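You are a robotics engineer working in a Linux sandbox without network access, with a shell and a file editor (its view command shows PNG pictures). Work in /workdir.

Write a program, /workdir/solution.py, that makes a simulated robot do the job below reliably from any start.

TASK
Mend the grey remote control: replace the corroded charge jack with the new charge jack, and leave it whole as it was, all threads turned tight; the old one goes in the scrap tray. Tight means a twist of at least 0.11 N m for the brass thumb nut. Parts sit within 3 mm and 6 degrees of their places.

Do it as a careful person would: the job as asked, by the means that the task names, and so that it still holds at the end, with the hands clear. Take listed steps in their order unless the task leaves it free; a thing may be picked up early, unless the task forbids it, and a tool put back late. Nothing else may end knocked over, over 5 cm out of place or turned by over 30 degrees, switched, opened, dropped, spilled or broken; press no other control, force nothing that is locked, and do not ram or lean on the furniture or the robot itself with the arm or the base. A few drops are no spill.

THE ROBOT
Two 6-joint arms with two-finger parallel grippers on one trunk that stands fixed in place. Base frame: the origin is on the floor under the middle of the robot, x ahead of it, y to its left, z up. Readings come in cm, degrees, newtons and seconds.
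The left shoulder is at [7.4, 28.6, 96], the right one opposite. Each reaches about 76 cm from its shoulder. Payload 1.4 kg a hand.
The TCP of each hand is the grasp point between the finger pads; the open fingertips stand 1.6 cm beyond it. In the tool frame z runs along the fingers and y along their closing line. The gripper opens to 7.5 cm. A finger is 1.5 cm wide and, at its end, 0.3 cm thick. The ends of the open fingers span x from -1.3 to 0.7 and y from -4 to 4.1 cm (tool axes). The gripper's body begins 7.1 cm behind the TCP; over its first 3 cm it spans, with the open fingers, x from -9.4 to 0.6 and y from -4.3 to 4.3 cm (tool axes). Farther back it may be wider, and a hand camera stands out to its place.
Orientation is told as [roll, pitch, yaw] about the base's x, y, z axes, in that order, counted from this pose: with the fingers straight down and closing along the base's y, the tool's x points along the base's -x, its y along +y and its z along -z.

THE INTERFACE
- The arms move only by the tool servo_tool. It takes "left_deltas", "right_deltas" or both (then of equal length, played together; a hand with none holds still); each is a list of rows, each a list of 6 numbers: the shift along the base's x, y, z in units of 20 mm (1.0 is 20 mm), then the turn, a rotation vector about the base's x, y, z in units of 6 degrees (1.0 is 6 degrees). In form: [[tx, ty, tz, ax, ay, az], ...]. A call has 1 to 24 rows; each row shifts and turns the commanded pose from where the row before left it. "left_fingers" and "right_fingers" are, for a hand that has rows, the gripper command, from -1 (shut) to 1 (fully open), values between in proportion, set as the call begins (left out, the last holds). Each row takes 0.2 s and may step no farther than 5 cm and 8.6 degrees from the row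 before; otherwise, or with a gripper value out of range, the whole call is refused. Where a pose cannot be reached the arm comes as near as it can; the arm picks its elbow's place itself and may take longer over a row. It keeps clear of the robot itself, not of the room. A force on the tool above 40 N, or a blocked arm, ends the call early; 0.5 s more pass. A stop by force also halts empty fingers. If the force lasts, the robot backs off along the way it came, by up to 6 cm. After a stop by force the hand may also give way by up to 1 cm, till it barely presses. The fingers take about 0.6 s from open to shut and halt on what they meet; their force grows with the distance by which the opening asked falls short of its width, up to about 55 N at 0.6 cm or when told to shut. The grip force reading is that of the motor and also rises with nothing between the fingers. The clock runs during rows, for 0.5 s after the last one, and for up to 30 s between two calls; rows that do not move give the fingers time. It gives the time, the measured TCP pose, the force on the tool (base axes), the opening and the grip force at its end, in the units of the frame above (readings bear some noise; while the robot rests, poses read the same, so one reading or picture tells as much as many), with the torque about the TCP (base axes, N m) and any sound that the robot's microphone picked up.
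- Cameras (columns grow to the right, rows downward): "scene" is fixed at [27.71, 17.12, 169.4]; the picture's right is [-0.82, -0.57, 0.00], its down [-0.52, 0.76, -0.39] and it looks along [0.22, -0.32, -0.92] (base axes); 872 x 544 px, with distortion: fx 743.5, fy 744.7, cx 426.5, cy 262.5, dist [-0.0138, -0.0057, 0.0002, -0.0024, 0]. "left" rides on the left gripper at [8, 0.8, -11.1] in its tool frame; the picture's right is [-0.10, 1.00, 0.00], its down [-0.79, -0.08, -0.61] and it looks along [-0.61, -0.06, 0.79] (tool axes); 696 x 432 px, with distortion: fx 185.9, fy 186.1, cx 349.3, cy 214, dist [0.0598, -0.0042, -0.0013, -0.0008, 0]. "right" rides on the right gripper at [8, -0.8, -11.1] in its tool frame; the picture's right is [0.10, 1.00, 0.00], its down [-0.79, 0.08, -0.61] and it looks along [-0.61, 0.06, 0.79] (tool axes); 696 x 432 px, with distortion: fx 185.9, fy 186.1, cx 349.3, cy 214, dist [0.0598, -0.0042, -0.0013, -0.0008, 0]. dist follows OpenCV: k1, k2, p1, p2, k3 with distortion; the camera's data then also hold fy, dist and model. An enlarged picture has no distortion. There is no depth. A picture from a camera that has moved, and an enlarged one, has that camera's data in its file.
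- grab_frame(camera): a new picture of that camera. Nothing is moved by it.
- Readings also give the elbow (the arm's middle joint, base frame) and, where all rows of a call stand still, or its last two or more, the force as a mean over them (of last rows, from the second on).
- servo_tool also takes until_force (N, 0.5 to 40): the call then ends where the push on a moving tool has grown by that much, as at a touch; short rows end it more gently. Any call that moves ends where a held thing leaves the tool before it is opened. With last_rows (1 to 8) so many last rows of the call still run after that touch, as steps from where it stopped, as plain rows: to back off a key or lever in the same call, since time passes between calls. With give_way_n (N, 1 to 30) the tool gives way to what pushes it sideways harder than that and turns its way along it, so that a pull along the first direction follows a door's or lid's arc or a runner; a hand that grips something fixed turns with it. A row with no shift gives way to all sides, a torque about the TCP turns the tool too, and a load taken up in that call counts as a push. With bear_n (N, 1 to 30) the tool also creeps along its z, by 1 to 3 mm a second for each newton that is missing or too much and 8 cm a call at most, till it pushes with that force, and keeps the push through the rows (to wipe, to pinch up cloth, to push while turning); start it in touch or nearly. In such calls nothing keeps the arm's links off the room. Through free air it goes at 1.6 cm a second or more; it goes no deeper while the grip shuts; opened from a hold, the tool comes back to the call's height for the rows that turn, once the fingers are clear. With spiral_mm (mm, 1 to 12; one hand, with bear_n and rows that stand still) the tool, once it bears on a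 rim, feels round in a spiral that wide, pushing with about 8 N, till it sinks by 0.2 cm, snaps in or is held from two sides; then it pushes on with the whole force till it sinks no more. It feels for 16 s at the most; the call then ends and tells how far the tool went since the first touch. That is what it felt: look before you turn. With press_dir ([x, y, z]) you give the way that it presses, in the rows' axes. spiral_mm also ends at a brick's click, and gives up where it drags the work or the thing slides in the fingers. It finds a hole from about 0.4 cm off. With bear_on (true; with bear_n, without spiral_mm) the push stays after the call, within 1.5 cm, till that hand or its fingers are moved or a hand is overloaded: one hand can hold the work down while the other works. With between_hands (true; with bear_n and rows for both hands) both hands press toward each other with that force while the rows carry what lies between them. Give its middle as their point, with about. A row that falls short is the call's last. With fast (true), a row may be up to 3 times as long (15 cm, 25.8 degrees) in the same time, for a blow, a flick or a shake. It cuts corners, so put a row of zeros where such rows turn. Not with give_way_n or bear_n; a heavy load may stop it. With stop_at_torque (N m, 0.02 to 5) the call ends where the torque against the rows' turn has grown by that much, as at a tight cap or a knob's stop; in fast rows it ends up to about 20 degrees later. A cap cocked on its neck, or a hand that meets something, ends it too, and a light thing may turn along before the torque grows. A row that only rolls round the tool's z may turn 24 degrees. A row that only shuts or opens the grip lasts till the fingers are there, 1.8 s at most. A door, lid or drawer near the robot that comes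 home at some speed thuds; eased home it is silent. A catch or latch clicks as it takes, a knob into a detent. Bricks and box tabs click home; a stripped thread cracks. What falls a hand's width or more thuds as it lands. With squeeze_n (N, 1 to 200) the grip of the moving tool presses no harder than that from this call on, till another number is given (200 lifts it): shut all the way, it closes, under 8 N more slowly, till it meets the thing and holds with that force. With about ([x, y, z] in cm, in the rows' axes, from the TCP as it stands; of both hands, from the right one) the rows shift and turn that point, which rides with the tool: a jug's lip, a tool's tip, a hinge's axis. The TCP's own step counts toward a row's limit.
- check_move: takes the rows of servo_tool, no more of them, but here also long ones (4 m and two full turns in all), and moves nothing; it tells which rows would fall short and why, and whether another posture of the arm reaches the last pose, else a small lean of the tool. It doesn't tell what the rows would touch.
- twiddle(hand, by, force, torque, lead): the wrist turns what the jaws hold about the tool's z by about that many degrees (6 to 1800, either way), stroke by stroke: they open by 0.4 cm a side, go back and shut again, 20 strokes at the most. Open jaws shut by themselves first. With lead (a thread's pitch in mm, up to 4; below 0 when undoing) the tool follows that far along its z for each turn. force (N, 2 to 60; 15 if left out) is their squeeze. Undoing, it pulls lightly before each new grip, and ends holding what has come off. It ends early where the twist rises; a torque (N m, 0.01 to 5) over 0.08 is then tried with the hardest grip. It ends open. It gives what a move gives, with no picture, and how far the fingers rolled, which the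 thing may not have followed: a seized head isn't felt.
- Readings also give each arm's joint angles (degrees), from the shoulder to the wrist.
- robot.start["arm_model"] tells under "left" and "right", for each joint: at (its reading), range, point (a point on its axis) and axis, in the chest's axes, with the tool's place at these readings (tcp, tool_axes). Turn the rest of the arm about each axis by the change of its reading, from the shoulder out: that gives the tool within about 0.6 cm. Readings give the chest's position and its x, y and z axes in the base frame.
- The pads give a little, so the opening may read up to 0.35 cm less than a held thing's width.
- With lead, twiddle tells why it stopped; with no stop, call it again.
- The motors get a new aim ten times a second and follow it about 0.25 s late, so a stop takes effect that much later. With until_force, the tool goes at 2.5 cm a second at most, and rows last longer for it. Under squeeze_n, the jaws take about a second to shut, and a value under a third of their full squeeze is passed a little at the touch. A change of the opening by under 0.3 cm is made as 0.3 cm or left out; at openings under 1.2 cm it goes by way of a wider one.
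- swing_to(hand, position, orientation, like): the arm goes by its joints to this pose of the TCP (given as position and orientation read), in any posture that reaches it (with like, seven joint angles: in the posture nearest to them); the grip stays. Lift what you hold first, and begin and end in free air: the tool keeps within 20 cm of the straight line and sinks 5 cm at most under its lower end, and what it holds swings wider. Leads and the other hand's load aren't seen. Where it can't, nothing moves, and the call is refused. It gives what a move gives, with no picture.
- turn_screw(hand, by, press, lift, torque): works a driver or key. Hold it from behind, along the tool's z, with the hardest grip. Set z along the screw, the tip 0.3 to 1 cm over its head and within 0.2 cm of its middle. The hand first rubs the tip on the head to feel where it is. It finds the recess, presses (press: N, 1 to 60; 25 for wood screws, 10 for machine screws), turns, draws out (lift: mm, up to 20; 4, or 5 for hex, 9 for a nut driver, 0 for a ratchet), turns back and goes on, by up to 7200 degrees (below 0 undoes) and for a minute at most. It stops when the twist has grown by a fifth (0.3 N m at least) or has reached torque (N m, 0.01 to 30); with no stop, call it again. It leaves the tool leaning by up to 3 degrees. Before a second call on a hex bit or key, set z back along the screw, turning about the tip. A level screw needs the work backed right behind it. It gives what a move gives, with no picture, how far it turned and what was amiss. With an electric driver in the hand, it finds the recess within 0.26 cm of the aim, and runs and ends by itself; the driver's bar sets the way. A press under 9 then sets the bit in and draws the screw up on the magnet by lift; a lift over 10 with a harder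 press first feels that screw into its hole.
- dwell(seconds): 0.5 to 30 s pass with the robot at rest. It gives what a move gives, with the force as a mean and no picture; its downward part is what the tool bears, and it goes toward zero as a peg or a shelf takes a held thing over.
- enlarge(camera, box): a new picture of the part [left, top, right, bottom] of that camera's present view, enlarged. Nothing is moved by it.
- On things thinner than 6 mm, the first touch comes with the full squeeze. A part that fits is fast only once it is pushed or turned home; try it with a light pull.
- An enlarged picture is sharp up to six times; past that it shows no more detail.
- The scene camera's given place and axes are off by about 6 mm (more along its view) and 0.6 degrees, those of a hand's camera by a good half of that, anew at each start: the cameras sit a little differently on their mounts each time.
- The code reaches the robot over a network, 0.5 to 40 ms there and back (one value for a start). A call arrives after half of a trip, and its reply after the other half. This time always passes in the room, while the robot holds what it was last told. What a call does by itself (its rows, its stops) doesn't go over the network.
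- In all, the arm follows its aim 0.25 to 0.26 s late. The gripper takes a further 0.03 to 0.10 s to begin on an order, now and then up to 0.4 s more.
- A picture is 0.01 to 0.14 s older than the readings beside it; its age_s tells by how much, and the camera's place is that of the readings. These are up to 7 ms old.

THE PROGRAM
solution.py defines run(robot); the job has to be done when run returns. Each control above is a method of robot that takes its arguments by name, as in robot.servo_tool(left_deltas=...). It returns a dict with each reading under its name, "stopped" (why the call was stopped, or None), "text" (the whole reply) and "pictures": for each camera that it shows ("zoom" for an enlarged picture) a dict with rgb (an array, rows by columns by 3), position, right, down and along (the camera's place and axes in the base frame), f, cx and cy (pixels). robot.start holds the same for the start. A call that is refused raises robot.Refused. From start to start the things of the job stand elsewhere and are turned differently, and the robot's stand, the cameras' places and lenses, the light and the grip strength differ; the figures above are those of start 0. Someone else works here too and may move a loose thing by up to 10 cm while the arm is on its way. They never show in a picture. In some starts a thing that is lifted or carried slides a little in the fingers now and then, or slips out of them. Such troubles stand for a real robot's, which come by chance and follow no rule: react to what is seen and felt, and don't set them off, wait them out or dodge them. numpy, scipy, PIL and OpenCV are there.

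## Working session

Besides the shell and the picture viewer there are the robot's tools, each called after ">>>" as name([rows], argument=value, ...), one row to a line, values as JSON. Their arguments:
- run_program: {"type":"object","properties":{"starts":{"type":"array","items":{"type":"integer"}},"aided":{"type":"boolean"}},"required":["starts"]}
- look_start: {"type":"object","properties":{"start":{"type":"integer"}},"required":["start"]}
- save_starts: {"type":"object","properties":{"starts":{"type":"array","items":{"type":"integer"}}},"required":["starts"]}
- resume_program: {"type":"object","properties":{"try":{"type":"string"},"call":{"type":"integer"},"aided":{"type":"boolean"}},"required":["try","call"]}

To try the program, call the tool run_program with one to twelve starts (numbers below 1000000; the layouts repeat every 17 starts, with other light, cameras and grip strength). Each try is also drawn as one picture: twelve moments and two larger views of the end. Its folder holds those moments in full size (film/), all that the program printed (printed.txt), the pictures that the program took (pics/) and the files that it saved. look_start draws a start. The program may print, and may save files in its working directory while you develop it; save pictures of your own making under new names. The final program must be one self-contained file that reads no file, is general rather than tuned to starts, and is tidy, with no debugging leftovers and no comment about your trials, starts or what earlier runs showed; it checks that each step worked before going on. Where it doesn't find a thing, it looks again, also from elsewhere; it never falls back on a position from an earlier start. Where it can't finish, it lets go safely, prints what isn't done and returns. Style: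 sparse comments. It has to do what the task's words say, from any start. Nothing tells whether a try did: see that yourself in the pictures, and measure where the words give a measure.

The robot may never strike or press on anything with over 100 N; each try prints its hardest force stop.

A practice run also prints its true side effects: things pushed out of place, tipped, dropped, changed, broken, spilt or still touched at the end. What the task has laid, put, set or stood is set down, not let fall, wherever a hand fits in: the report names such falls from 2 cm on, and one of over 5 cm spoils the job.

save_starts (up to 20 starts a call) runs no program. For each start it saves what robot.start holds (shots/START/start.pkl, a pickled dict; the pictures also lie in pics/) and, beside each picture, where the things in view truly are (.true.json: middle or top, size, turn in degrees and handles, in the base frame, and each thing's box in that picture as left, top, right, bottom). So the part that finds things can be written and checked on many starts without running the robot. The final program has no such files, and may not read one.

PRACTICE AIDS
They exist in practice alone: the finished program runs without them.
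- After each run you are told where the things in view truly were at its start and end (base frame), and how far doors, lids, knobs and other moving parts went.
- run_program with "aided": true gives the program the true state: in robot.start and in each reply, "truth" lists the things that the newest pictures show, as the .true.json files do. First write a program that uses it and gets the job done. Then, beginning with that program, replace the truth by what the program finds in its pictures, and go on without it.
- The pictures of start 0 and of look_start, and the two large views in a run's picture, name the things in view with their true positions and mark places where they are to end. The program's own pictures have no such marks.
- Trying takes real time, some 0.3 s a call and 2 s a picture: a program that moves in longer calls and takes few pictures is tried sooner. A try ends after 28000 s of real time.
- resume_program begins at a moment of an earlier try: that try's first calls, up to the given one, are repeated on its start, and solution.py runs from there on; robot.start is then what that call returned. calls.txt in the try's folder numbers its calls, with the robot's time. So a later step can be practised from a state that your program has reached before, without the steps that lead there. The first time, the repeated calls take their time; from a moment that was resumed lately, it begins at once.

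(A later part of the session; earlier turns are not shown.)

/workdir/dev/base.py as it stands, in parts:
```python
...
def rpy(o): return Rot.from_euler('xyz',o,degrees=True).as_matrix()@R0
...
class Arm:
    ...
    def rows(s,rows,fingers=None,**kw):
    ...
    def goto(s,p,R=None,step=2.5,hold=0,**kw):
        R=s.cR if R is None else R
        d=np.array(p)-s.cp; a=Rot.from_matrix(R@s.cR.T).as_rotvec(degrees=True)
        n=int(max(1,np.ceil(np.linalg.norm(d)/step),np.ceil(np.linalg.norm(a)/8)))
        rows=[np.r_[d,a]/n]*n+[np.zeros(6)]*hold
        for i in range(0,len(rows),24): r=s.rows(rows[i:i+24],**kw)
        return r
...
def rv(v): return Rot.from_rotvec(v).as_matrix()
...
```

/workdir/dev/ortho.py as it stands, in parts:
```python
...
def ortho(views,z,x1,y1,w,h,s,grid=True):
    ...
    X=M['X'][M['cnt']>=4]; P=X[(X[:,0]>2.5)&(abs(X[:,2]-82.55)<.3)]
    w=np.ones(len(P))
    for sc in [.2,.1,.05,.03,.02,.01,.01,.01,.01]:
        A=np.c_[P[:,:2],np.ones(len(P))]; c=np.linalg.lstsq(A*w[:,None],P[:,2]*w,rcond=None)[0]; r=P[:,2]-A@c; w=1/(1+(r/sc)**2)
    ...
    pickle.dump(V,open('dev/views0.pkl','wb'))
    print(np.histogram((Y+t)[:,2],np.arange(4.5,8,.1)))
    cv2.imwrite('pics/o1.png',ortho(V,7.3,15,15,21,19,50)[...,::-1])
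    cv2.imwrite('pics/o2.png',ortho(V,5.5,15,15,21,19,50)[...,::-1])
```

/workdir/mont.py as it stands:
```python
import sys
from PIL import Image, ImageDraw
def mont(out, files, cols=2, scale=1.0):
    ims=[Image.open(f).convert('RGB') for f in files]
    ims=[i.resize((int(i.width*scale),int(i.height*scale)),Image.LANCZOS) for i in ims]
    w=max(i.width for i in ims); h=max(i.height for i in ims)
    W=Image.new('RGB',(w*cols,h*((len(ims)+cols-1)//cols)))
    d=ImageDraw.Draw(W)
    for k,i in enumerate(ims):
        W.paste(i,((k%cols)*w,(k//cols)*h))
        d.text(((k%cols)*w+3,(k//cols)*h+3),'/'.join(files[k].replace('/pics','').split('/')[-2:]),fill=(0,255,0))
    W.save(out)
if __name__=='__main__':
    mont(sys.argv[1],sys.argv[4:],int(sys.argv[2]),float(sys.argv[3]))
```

View /workdir/pics/o1.png

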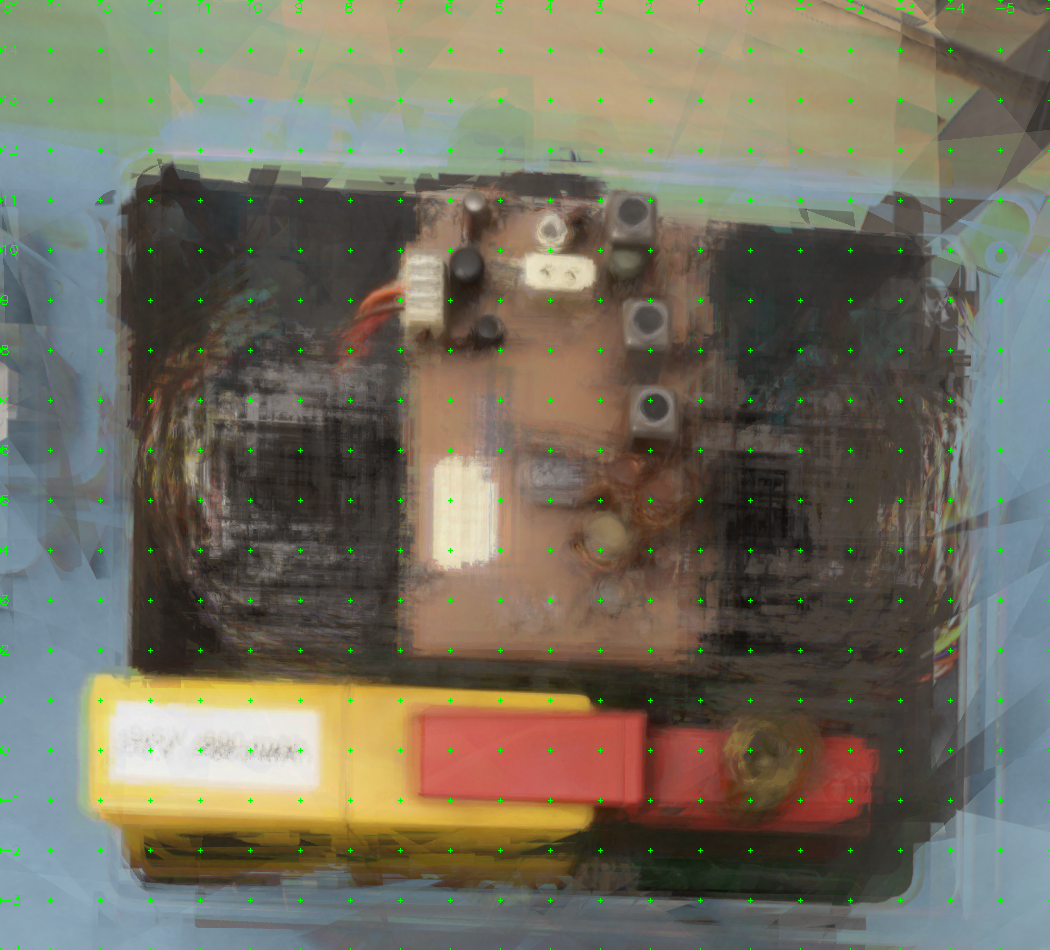

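View /workdir/pics/o2.png

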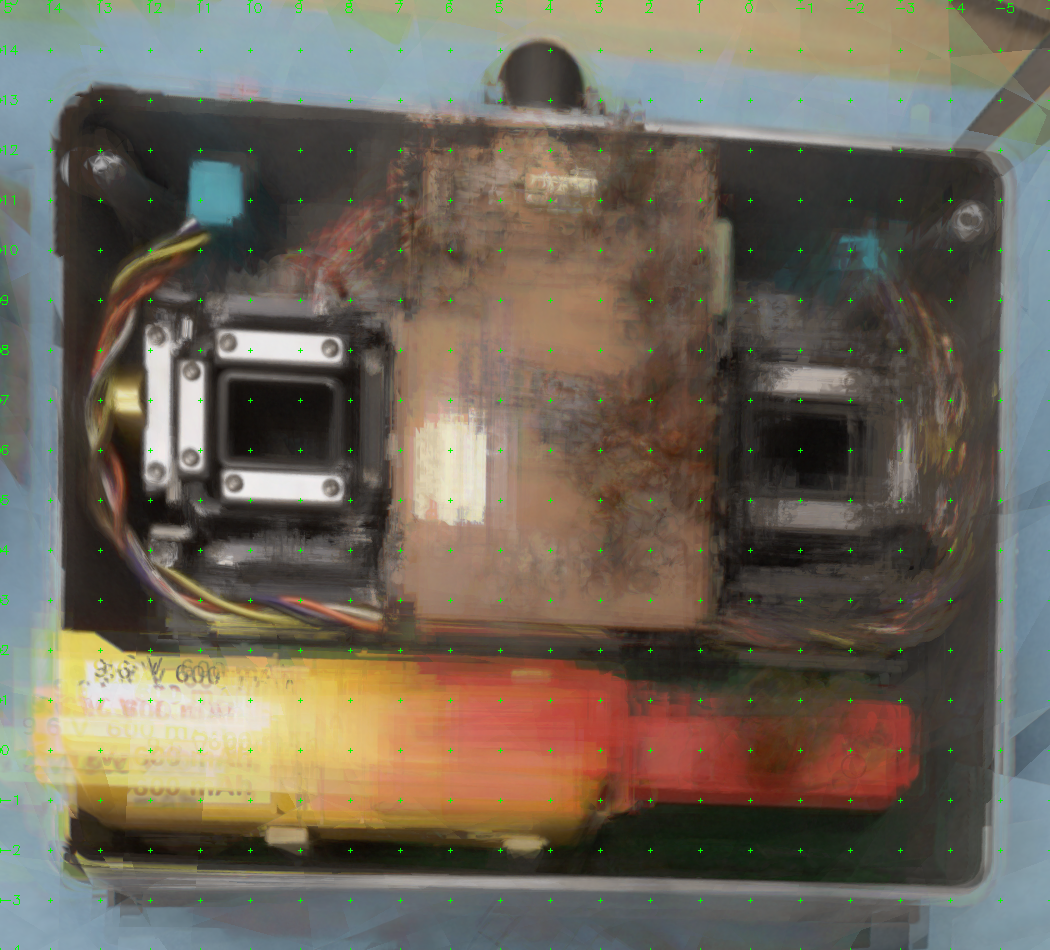

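```bash
cd /workdir; python3 - <<'EOF'
s=open('dev/ortho.py').read()
s=s.replace("    w=np.ones(len(P))\n    for sc in [.2,.1,.05,.03,.02,","""    best=max(((abs(P[:,2]-a*(P[:,0]-6)-b*(P[:,1]-4)-z)<.015).sum(),a,b,z) for a in np.arange(-.03,.03,.002) for b in np.arange(-.03,.03,.002) for z in np.arange(82.3,82.7,.01)); print(best)
    w=1.*(abs(P[:,2]-best[1]*(P[:,0]-6)-best[2]*(P[:,1]-4)-best[3])<.02)
    for sc in [""").replace("np.histogram((Y+t)[:,2],np.arange(4.5,8,.1))","np.histogram((Y+t)[:,2],np.arange(4.5,8,.1))[0]").replace("ortho(V,7.3,15,15,21,19,50)","ortho(V,np.median((P@R.T)[abs(r)<.02],0)[2]+t[2],15,15,21,19,50)").replace("ortho(V,5.5,","ortho(V,5.65,")
open('dev/ortho.py','w').write(s)
EOF
python3 dev/ortho.py
```

```text
(np.int64(133), np.float64(-0.03), np.float64(0.006000000000000033), np.float64(82.45000000000007))
[-0.03  0.   82.62] 142
[-2.64 10.51 83.42] [ 3.64  5.66 82.58]
[  1   2   5  26  52 103  43  29  39  43  19   3   1   0   8   0   0   0   1   0   0   0   1 156  20  61  24  10  17   4   5  53  53   4]
```

View /workdir/pics/o1.png

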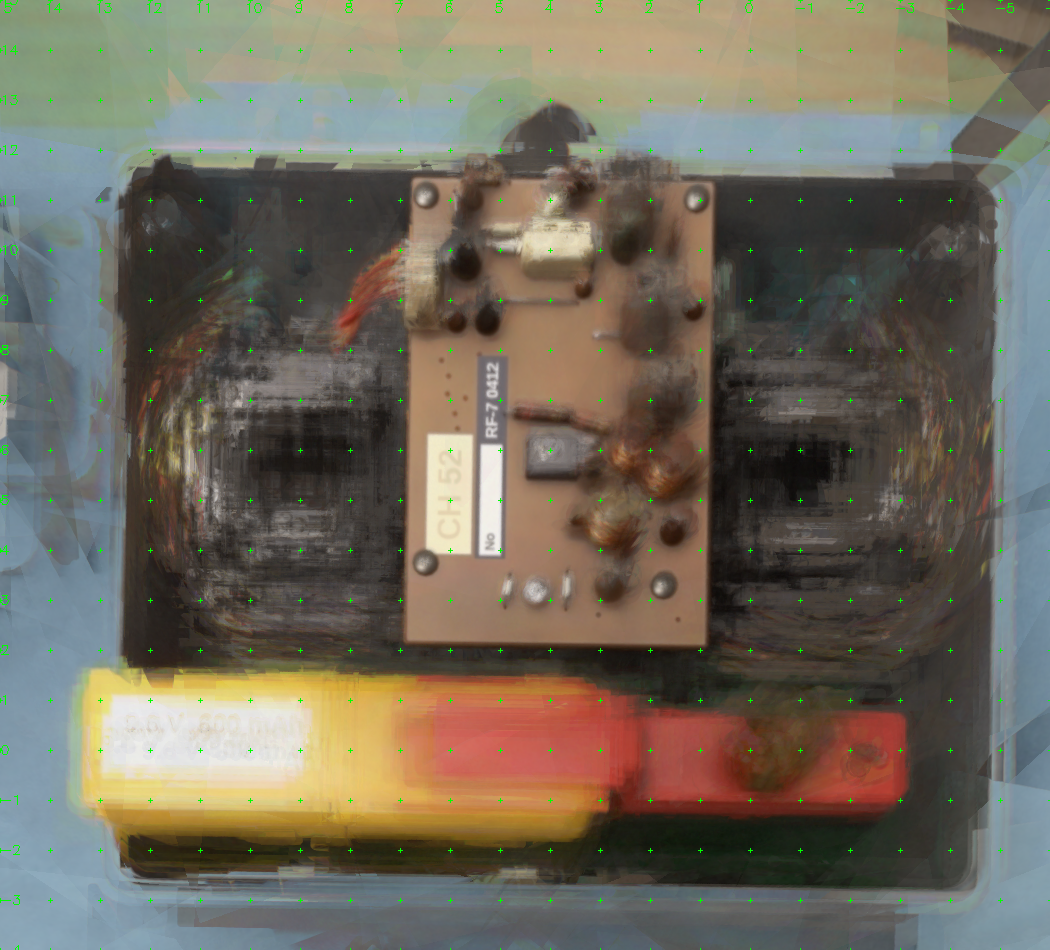

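View /workdir/pics/o2.png

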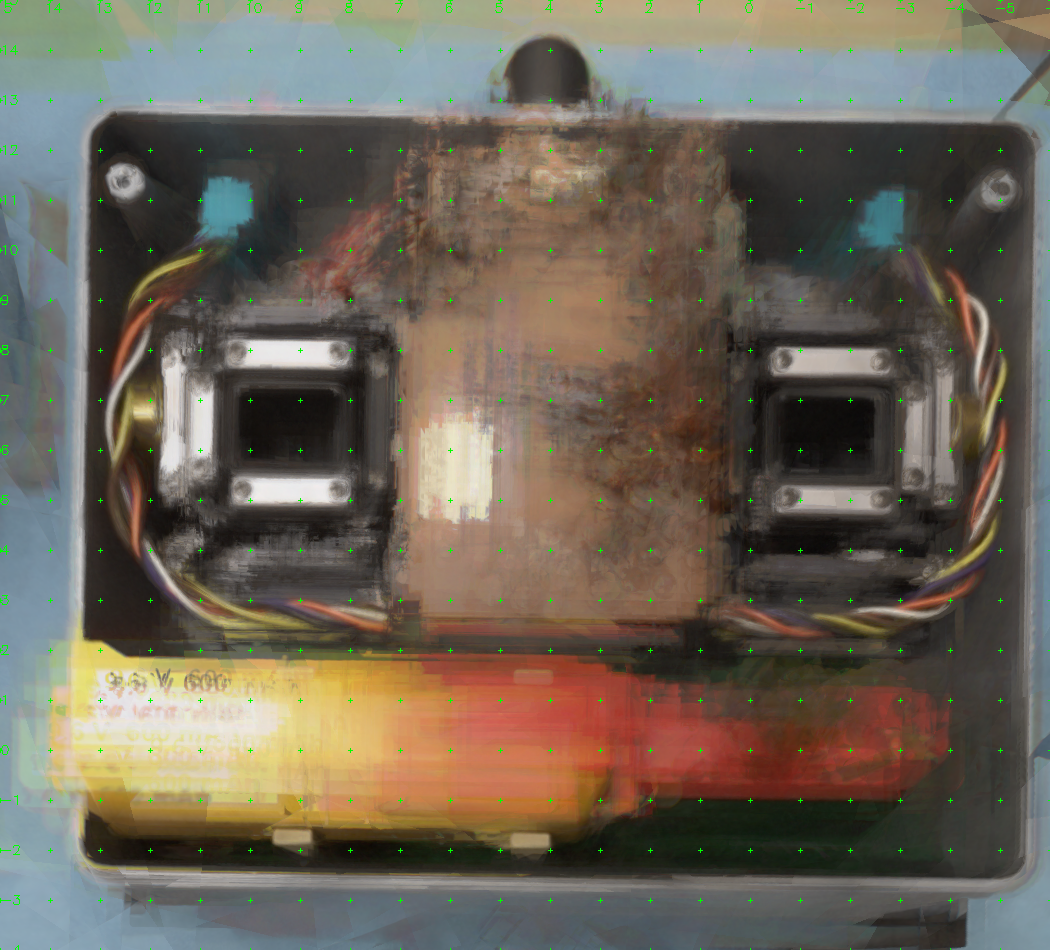

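```bash
cd /workdir; cat > dev/eba.py <<'EOF'
# offline edge bundle adjustment: features with free parameters + camera poses
import sys; sys.path.insert(0,'/workdir/dev')
from base import *
import cv2
from scipy.ndimage import gaussian_filter1d
CH=dict(L=[.33,.34,.33],D=[-.33,-.34,-.33],R=[1,-.5,-.5],B=[0,0,1],Y=[.5,.5,-1],P=[1,0,-.5],RG=[1,-1,0],NB=[.5,0,-1],YY=[.7,.5,-.7])
def feat(kind,v,n):
    "points, tangents (inside on the left seen from above)"
    if kind=='rect':
        x0,x1,y0,y1,z=v; m=n['m']; P=[];T=[]
        for k,(a,b) in enumerate((((x0,y0),(x1,y0)),((x1,y0),(x1,y1)),((x1,y1),(x0,y1)),((x0,y1),(x0,y0)))):
            if str(k) not in n.get('sides','0123'): continue
            a=np.r_[a,z];b=np.r_[b,z];L=np.linalg.norm(b-a);t=(b-a)/L
            c=n.setdefault(k,max(2,int((L-2*m)/n.get('d',.15))))
            P+=[a+t*s for s in np.linspace(m,L-m,c)]; T+=[t]*c
        return np.array(P),np.array(T)
    if kind=='circ':
        x,y,r,z=v; a=np.linspace(0,2*np.pi,n.get('n',24),endpoint=False)
        return np.c_[x+r*np.cos(a),y+r*np.sin(a),z+0*a],np.c_[-np.sin(a),np.cos(a),0*a]
def proj(p,C,t,X):
    v=(X-t)@C; return p['f']*v[:,:2]/v[:,2:]+[p['cx'],p['cy']],v
def search(img,uv,nr,ch,reach,thr=3):
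    s=np.arange(-reach-2,reach+2.01,.5); tg=nr[:,::-1]*[1,-1]; pr=0
    for o in (-1,0,1):
        g=(uv[:,None]+nr[:,None]*s[:,None]+o*tg[:,None]).astype(np.float32)
        pr=pr+np.einsum('nsc,nc->ns',cv2.remap(img,g[...,0],g[...,1],cv2.INTER_LINEAR,borderMode=cv2.BORDER_REPLICATE),ch)/3
    d=gaussian_filter1d(pr,1.4,axis=1,order=1,mode='nearest')*2
    pk=(d[:,1:-1]>=d[:,:-2])&(d[:,1:-1]>d[:,2:])&(abs(s[1:-1])<=reach)
    sc=np.where(pk,d[:,1:-1],0)*np.exp(-.5*(s[1:-1]/reach)**2); k=sc.argmax(1)+1; i=np.arange(len(uv))
    a,b,c=d[i,k-1],d[i,k],d[i,k+1]
    off=s[k]+.25*(a-c)/np.minimum(a-2*b+c,-1e-6)
    ok=(sc.max(1)>thr)&(uv[:,0]>3)&(uv[:,1]>3)&(uv[:,0]<img.shape[1]-4)&(uv[:,1]<img.shape[0]-4)
    return np.where(ok,off,0),ok,b
def normals(p,C,t,P,T):
    uv,v=proj(p,C,t,P); d=proj(p,C,t,P+.01*T)[0]-uv; d/=np.linalg.norm(d,axis=1)[:,None]
    return uv,v,np.c_[d[:,1],-d[:,0]]
def solve(V,Fs,mode,reaches,fixed=(),camw=(1,100),verbose=True,damp=25):
    names=list(Fs)
    for reach in reaches:
        Ps=[feat(*Fs[k][:3]) for k in names]; P=np.concatenate([a[0] for a in Ps]); T=np.concatenate([a[1] for a in Ps])
        idx=np.concatenate([[i]*len(a[0]) for i,a in enumerate(Ps)]); ch=np.array([CH[Fs[names[i]][3]] for i in idx])
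        dP=[]; who=[]
        for i,k in enumerate(names):
            if k in fixed: continue
            for j in range(len(Fs[k][1])):
                v=np.array(Fs[k][1],float); v[j]+=1e-3; d=np.zeros_like(P); d[idx==i]=(feat(Fs[k][0],v,Fs[k][2])[0]-Ps[i][0])/1e-3; dP.append(d); who.append((k,j))
        dP=np.array(dP).reshape(-1,len(P),3); m=len(dP); nc={'none':0,'rot':3,'cams':6*len(V)}[mode]
        H=np.zeros((m+nc,m+nc)); g=np.zeros(m+nc); st=[]
        for vi,(p,C,t) in enumerate(V):
            uv,v,nr=normals(p,C,t,P,T); off,ok,_=search(p['rgb'].astype(np.float32),uv,nr,ch,reach)
            if 'free' in p: ok&=p['free'][np.clip(uv[:,1].astype(int),0,p['free'].shape[0]-1),np.clip(uv[:,0].astype(int),0,p['free'].shape[1]-1)]
            JX=(np.c_[nr,-(nr*v[:,:2]).sum(1)/v[:,2]]*(p['f']/v[:,2:]))@C.T
            J=np.zeros((len(P),m+nc)); J[:,:m]=np.einsum('nc,mnc->nm',JX,dP)
            if mode=='rot': J[:,m:]=-np.cross(P-[4,4,7],JX)
            if mode=='cams': J[:,m+6*vi:m+6*vi+6]=np.c_[-JX,-np.cross(P-t,JX)]
            w=ok/(1+(off/max(.35,reach/4))**2)**2
            H+=J.T@(J*w[:,None]); g+=J.T@(w*off); st.append(np.where(ok,off,np.nan))
        pr=np.r_[np.full(m,damp),np.tile([camw[0]]*3+[camw[1]]*3,len(V)) if mode=='cams' else np.ones(nc)]
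        dx=np.linalg.solve(H+np.diag(pr),g)
        for (k,j),d in zip(who,dx): Fs[k][1][j]+=d
        for vi,(p,C,t) in enumerate(V):
            if mode=='rot': Q=rv(dx[m:]); V[vi]=(p,Q@C,Q@(t-[4,4,7])+[4,4,7])
            if mode=='cams': d=dx[m+6*vi:m+6*vi+6]; V[vi]=(p,rv(d[3:])@C,t+d[:3])
    st=np.array(st)
    if verbose:
        for i,k in enumerate(names):
            e=abs(st[:,idx==i]); print(k,[round(float(a),3) for a in Fs[k][1]],'found %.2f med %.2f'%((e<1).mean(),np.nanmedian(e)))
    return st
def draw(view,Fs,scale=1):
    p,C,t=view; im=cv2.resize(p['rgb'],None,fx=scale,fy=scale,interpolation=cv2.INTER_CUBIC)
    for k in Fs:
        for u in proj(p,C,t,feat(*Fs[k][:3])[0])[0]:
            u=(u+.5)*scale-.5
            if abs(u).max()<5000: cv2.circle(im,(int(round(u[0])),int(round(u[1]))),1,(0,255,0),-1)
    return im[...,::-1]
EOF
cat > dev/fit1.py <<'EOF'
from eba import *
V=pickle.load(open('dev/views0.pkl','rb'))
Fs=dict(
 pcb=['rect',[2.1,11.42,.8,6.85,6.86],dict(m=.2,d=.25),'P'],
 ch=['rect',[3.9,6.32,5.55,6.47,6.86],dict(m=.1),'L'],
 no=['rect',[3.9,6.1,4.95,5.4,6.86],dict(m=.1),'L'],
)
solve(V,Fs,'rot',[4,3,3,2,2],verbose=False)
Fs.update(
 rim=['rect',[-2.55,12.5,-5.55,13.1,5.8],dict(m=1,d=.3),'D'],
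 g1=['rect',[7.68,8.2,8.0,10.45,5.55],dict(m=.1),'L'],
 g2=['rect',[4.9,5.42,8.0,10.38,5.55],dict(m=.1),'L'],
 g3=['rect',[7.6,8.12,-2.8,-.42,5.6],dict(m=.1),'L'],
 g4=['rect',[4.8,5.32,-2.85,-.5,5.6],dict(m=.1),'L'],
 lab=['rect',[-.8,.8,8.45,12.65,7.7],dict(m=.1),'B'],
)
solve(V,Fs,'rot',[8,8,6,6,4,4,3,3,2,2,2])
Fs['rimo']=['rect',list(np.array(Fs['rim'][1])+[-.25,.25,-.25,.25,0]),dict(m=1,d=.3),'L']
solve(V,Fs,'cams',[3,3,2,2,2,2,2])
pickle.dump((V,Fs),open('dev/views1.pkl','wb'))
cv2.imwrite('pics/m.png',np.vstack([np.hstack([draw(V[i],Fs) for i in r]) for r in ((1,4),(19,24))]))
EOF
python3 dev/fit1.py
```

```text
pcb [2.157, 11.456, 0.838, 6.901, 6.812] found 0.62 med 0.39
ch [3.9, 6.292, 5.587, 6.489, 6.866] found 0.95 med 0.10
no [3.883, 6.102, 4.993, 5.427, 6.867] found 0.95 med 0.06
rim [-2.527, 12.32, -5.234, 13.066, 6.029] found 0.45 med 0.16
g1 [7.718, 8.271, 8.151, 10.587, 5.452] found 0.89 med 0.30
g2 [4.951, 5.48, 8.107, 10.448, 5.451] found 0.88 med 0.25
g3 [7.731, 8.284, -2.874, -0.411, 5.434] found 0.62 med 0.21
g4 [4.941, 5.489, -2.922, -0.552, 5.441] found 0.61 med 0.23
lab [-0.966, 0.633, 8.505, 12.483, 7.702] found 0.57 med 0.09
pcb [2.16, 11.442, 0.836, 6.898, 6.818] found 0.62 med 0.32
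ch [3.9, 6.289, 5.586, 6.487, 6.874] found 0.95 med 0.10
no [3.883, 6.1, 4.992, 5.426, 6.876] found 0.95 med 0.05
rim [-2.52, 12.31, -5.239, 13.067, 6.026] found 0.45 med 0.07
g1 [7.719, 8.273, 8.145, 10.588, 5.444] found 0.88 med 0.30
g2 [4.954, 5.482, 8.106, 10.446, 5.448] found 0.88 med 0.22
g3 [7.723, 8.272, -2.873, -0.409, 5.441] found 0.61 med 0.21
g4 [4.939, 5.484, -2.925, -0.551, 5.445] found 0.60 med 0.22
lab [-0.959, 0.639, 8.503, 12.488, 7.708] found 0.57 med 0.08
rimo [-2.783, 12.578, -5.498, 13.348, 6.007] found 0.26 med 0.47
```

View /workdir/pics/m.png

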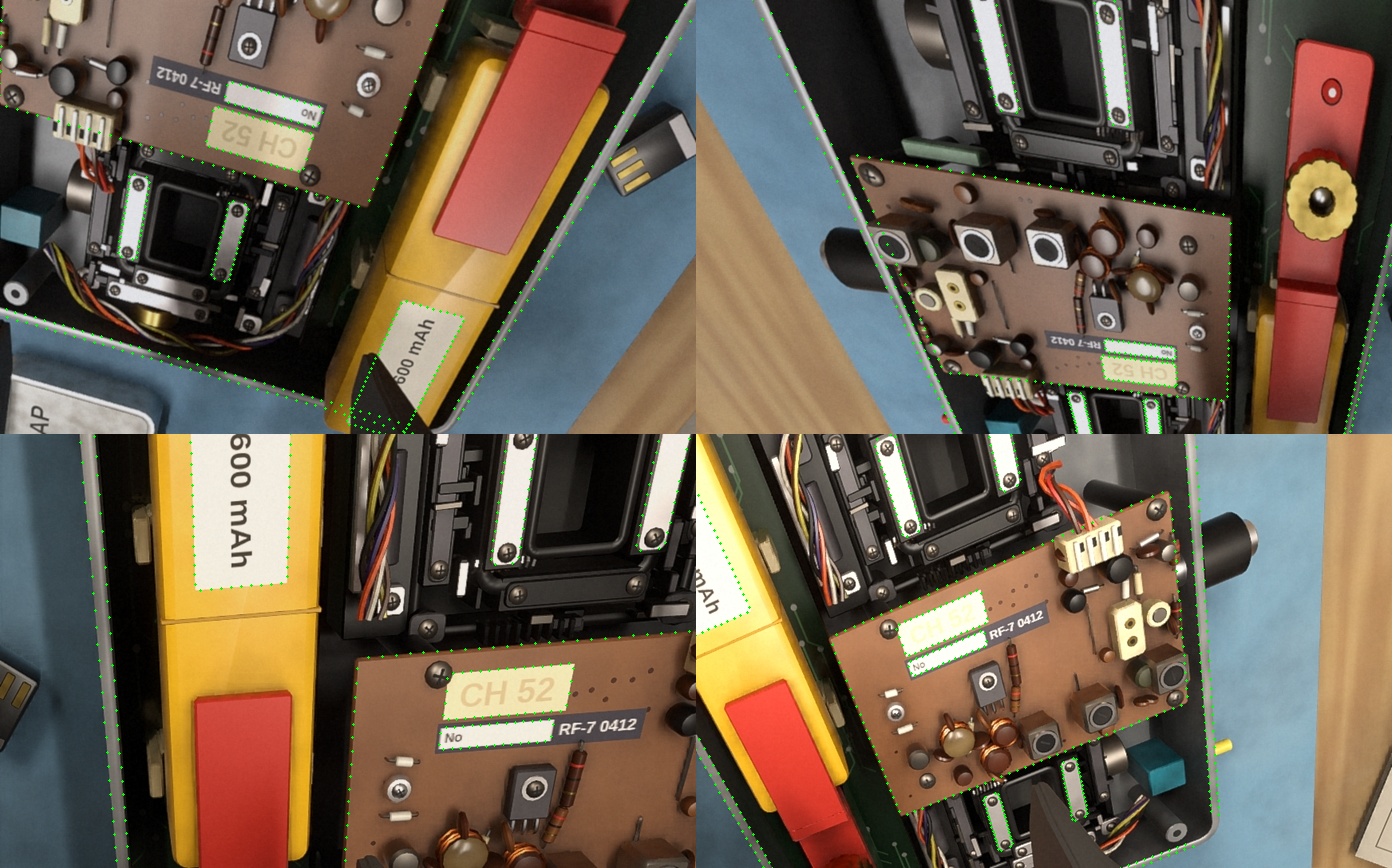

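```bash
cd /workdir; python3 - <<'EOF'
s=open('dev/eba.py').read()
s=s.replace("    if kind=='circ':","""    if kind=='rrect':
        x,y,w,h,a,z=v; P,T=feat('rect',[-w/2,w/2,-h/2,h/2,z],n); Q=rv([0,0,a]); return P@Q.T+[x,y,0],T@Q.T
    if kind=='circ':""")
s=s.replace("            if 'free' in p:","""            out=np.c_[T[:,1],-T[:,0],0*T[:,0]]; facing=((t-P)*out).sum(1)>0
            sil=np.array([Fs[k][2].get('sil',0) for k in names])[idx]; ok&=(sil==0)|((sil>0)&~facing)|((sil<0)&facing)
            if 'free' in p:""")
open('dev/eba.py','w').write(s)
EOF
cat > dev/fit2.py <<'EOF'
from eba import *
from ortho import ortho
V,Fs=pickle.load(open('dev/views1.pkl','rb'))
for k in ('g1','g2','g3','g4','ch','no'):
    x0,x1,y0,y1,z=Fs[k][1]; Fs[k][0]='rrect'; Fs[k][1]=[(x0+x1)/2,(y0+y1)/2,x1-x0,y1-y0,0,z]
Fs['pcb'][2]['sil']=1; Fs['rimo'][2]['sil']=1; Fs['rimo'][3]='P'
Fs['pcbf']=['rect',list(Fs['pcb'][1]),dict(m=.2,d=.25,sil=-1),'L']
solve(V,Fs,'cams',[3,2,2,2,2],verbose=False)
Fs.update(tongue=['rect',[-1.05,.75,2.4,6.65,8.1],dict(m=.15,sil=1,sides='123'),'RG'],
 base=['rect',[-1.05,.75,-3.1,1.7,7.3],dict(m=.3,sil=1,sides='013'),'RG'],
 hole=['circ',[-.16,-2.2,.25,7.3],dict(),'D'],
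 bore=['circ',[-.16,-.25,.3,8.7],dict(),'D'],
 )
solve(V,Fs,'none',[10,8,6,4,3,2,2,2,2],fixed=list(Fs)[:11],verbose=False)
solve(V,Fs,'cams',[2,2,2,2])
pickle.dump((V,Fs),open('dev/views2.pkl','wb'))
cv2.imwrite('pics/m.png',np.vstack([ortho(V,z,2,14,19,4,70) for z in (7.3,7.7,8.1,8.7)])[...,::-1])
EOF
python3 dev/fit2.py
```

```text
pcb [2.142, 11.431, 0.845, 6.881, 6.835] found 0.32 med 0.28
ch [5.097, 6.035, 2.389, 0.902, 0.0, 6.868] found 0.95 med 0.10
no [4.994, 5.208, 2.216, 0.434, -0.0, 6.87] found 0.95 med 0.05
rim [-2.517, 12.309, -5.238, 13.057, 6.028] found 0.45 med 0.07
g1 [7.999, 9.366, 0.554, 2.441, 0.001, 5.438] found 0.89 med 0.28
g2 [5.219, 9.274, 0.529, 2.341, 0.001, 5.446] found 0.88 med 0.22
g3 [7.997, -1.64, 0.547, 2.461, 0.004, 5.446] found 0.62 med 0.21
g4 [5.213, -1.737, 0.541, 2.372, 0.002, 5.449] found 0.60 med 0.22
lab [-0.956, 0.641, 8.502, 12.483, 7.703] found 0.57 med 0.07
rimo [-2.786, 12.598, -5.516, 13.362, 5.98] found 0.30 med 0.37
pcbf [2.156, 11.442, 0.853, 6.911, 6.853] found 0.32 med 0.25
tongue [-1.045, 0.725, 2.4, 6.682, 7.995] found 0.48 med 0.17
base [-1.063, 0.739, -3.024, 1.7, 7.226] found 0.21 med 0.15
hole [-0.159, -2.235, 0.253, 7.264] found 0.38 med 0.11
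bore [-0.159, -0.254, 0.316, 8.631] found 0.39 med 0.21
```

View /workdir/pics/m.png

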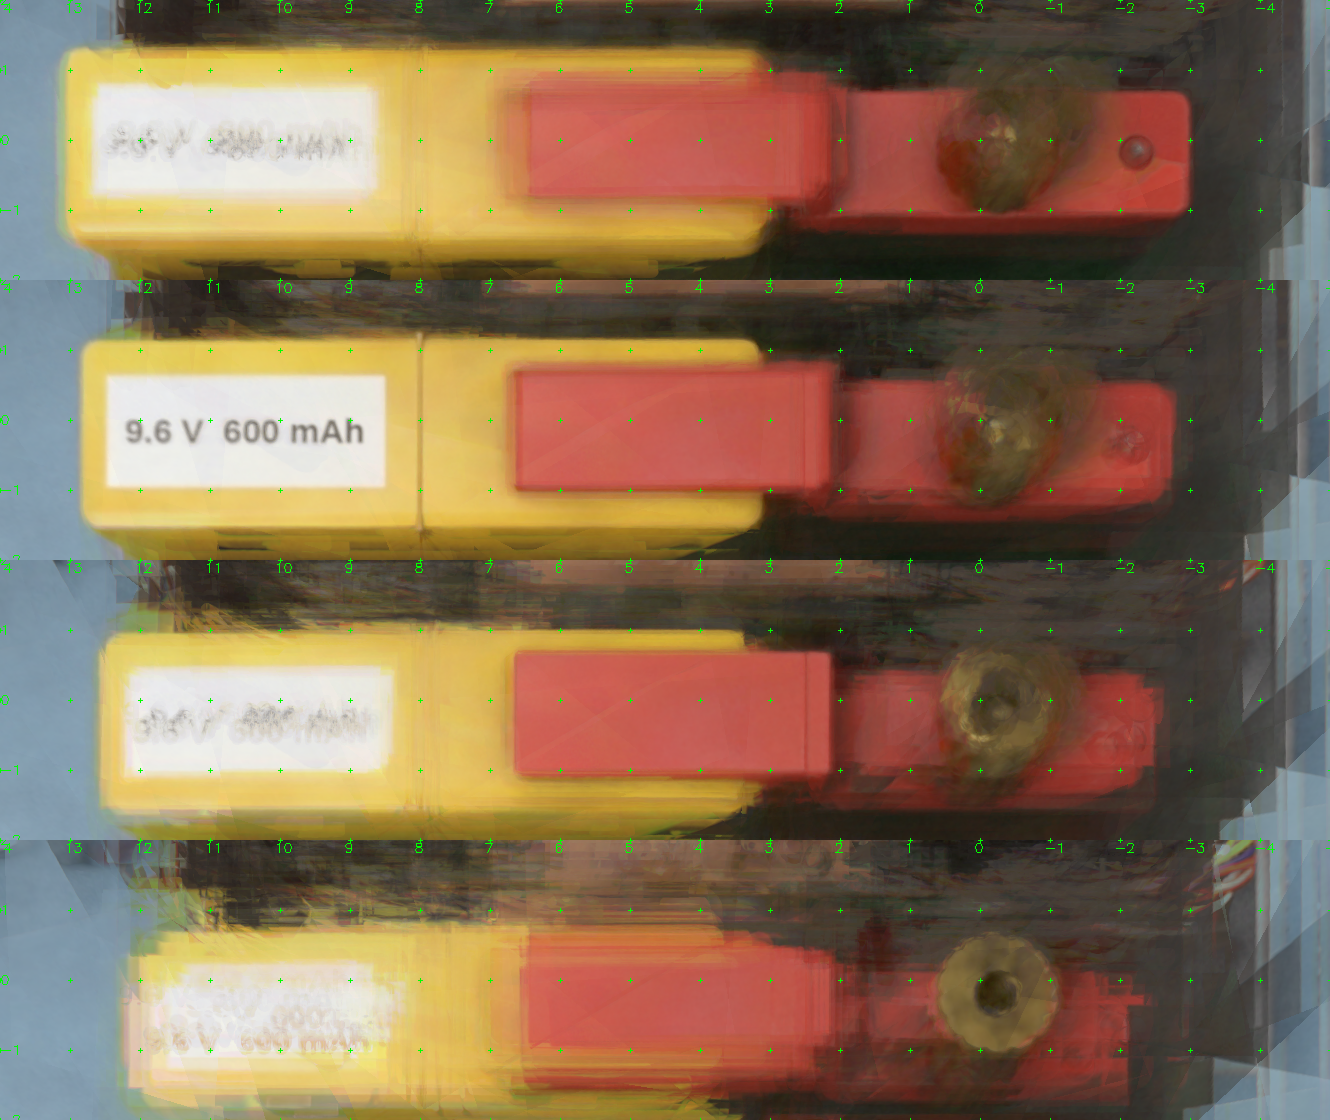

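```bash
cd /workdir
cat > solution.py <<'EOF'
import sys; sys.path.insert(0,'/workdir/dev')
from base import *
def run(robot):
    a=Arm(robot,'right'); b=Arm(robot,'left')
    shots=[]
    def shot(a,cam,box):
        r=robot.enlarge(camera=cam,box=[int(v) for v in box])
        shots.append(dict(h=a.h,cam=cam,pic=r['pictures']['zoom'],p=a.p,R=a.R,q=a.q,w=a.w))
    def side(a,half=75):
        P=robot.start['pictures']['scene']; v=np.array([P['right'],P['down'],P['along']])@(a.p+[0,0,3]-P['position'])
        u=P['cx']+P['f']*v[0]/v[2]; w=P['cy']+P['f']*v[1]/v[2]
        shot(a,'scene',[max(0,u-half*1.6),max(0,w-half),u+half*1.6,w+half])
    b.goto([38,3,84],rpy([0,0,0]),hold=2); a.goto([40,-36,84],rpy([0,0,0]),hold=2)
    for arm in (b,a):
        for w in (7.5,5.5,4,2.8,1.8,1.4,0.5,0):
            arm.rows([np.zeros(6)]*2,fingers=w/3.75-1); print(w,arm.w,arm.r[arm.h+'_grip_force'])
            shot(arm,arm.h,[237,140,461,280])
    b.goto([38,3,84],rpy([0,0,19]),hold=2,fingers=-.2); side(b,60)
    b.goto([38,3,84],rpy([0,0,-71]),hold=2); side(b,60)
    pickle.dump(dict(shots=shots,start={k:v for k,v in robot.start.items()}),open('log.pkl','wb'))
EOF
```

```text
(no output)
```

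>>> run_program(starts=[7], aided=true)

```text
start 7: the program ran to its end; ended at 27 s after 38 calls; force stops 0; side effects: none; picture: runs/007_start7/film.png
truly, at the start (base frame, cm): yellow battery pack middle [41.9, -12.1, 81.5], turned -90.0 degrees; red pack clamp middle [41.9, -18.3, 82.4], turned -90.0 degrees; new charge jack middle [44.1, -1.1, 75.9], turned 178.0 degrees; brass thumb nut middle [41.9, -20.4, 83.2], turned -90.0 degrees; corroded charge jack middle [41.9, -8.1, 79.2], turned -90.0 degrees; scrap tray top [52.0, 3.3, 75.6], turned -90.0 degrees; grey remote control middle [47.9, -16.2, 79.4], turned -90.0 degrees; repair board middle [47.5, -18.2, 76.2], turned -90.0 degrees; scrap tray middle [52.0, 3.3, 76.1], turned -90.0 degrees
truly, at the end (base frame, cm): yellow battery pack middle [41.9, -12.1, 81.5], turned -90.0 degrees; red pack clamp middle [41.9, -18.3, 82.4], turned -90.0 degrees; new charge jack middle [44.1, -1.1, 75.9], turned 178.0 degrees; brass thumb nut middle [41.9, -20.4, 83.2], turned -90.0 degrees; corroded charge jack middle [41.9, -8.1, 79.2], turned -90.0 degrees; scrap tray top [52.0, 3.3, 75.6], turned -90.0 degrees; scrap tray middle [52.0, 3.3, 76.1], turned -90.0 degrees; grey remote control middle [47.9, -16.2, 79.4], turned -90.0 degrees; repair board middle [47.5, -18.2, 76.2], turned -90.0 degrees; red tape gun middle [67.4, 20.9, 76.9], turned 2.0 degrees; orange t-shirt middle [65.7, -62.6, 77.7], its own corners (two of the hem, then the upper outer ends) [[67.7, -68.1, 74.3], [64.0, -62.7, 74.1], [67.5, -53.4, 74.1], [70.7, -60.5, 74.1]], the middle of its top edge [67.4, -58.7, 79.3], 17% lying open; brown carton right bottom flap middle [55.3, 39.5, 74.4], turned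 to -0.0 degrees (shut 90.0, open 0.0); repair leaflet middle [75.4, -14.6, 87.3], turned -90.0 degrees; brown carton back bottom flap middle [54.9, 42.5, 75.1], turned to 0.0 degrees (shut 90.0, open 0.0); brown carton right wall middle [63.0, 39.5, 74.4], turned to 2.0 degrees (shut 90.0, open 0.0)
truly, parts that move: brown carton right bottom flap turns from 90 (shut) to 0 (open) degrees: -0 at the start, -0 to -0 on the way, -0 at the end; brown carton back bottom flap turns from 90 (shut) to 0 (open) degrees: 0 at the start, 0 to 0 on the way, 0 at the end; brown carton right wall turns from 90 (shut) to 0 (open) degrees: 2 at the start, 2 to 2 on the way, 2 at the end
7.5 7.5 0.0
5.5 5.5 0.2
4 3.99 0.0
2.8 2.79 0.0
1.8 1.81 0.0
1.4 1.41 0.1
0.5 0.61 0.0
0 0.0 42.6
7.5 7.5 0.0
5.5 5.5 0.1
4 3.99 0.1
2.8 2.79 0.0
1.8 1.81 0.0
1.4 1.41 0.0
0.5 0.61 0.1
0 0.0 43.4
```

```bash
cd /workdir; cp solution.py dev/collect2.py; python3 mont.py pics/m.png 2 0.9 $(ls runs/007_start7/pics/*zoom.png | sed -n '3p;5p;8p;12p;17p;18p')
```

```text
(no output)
```

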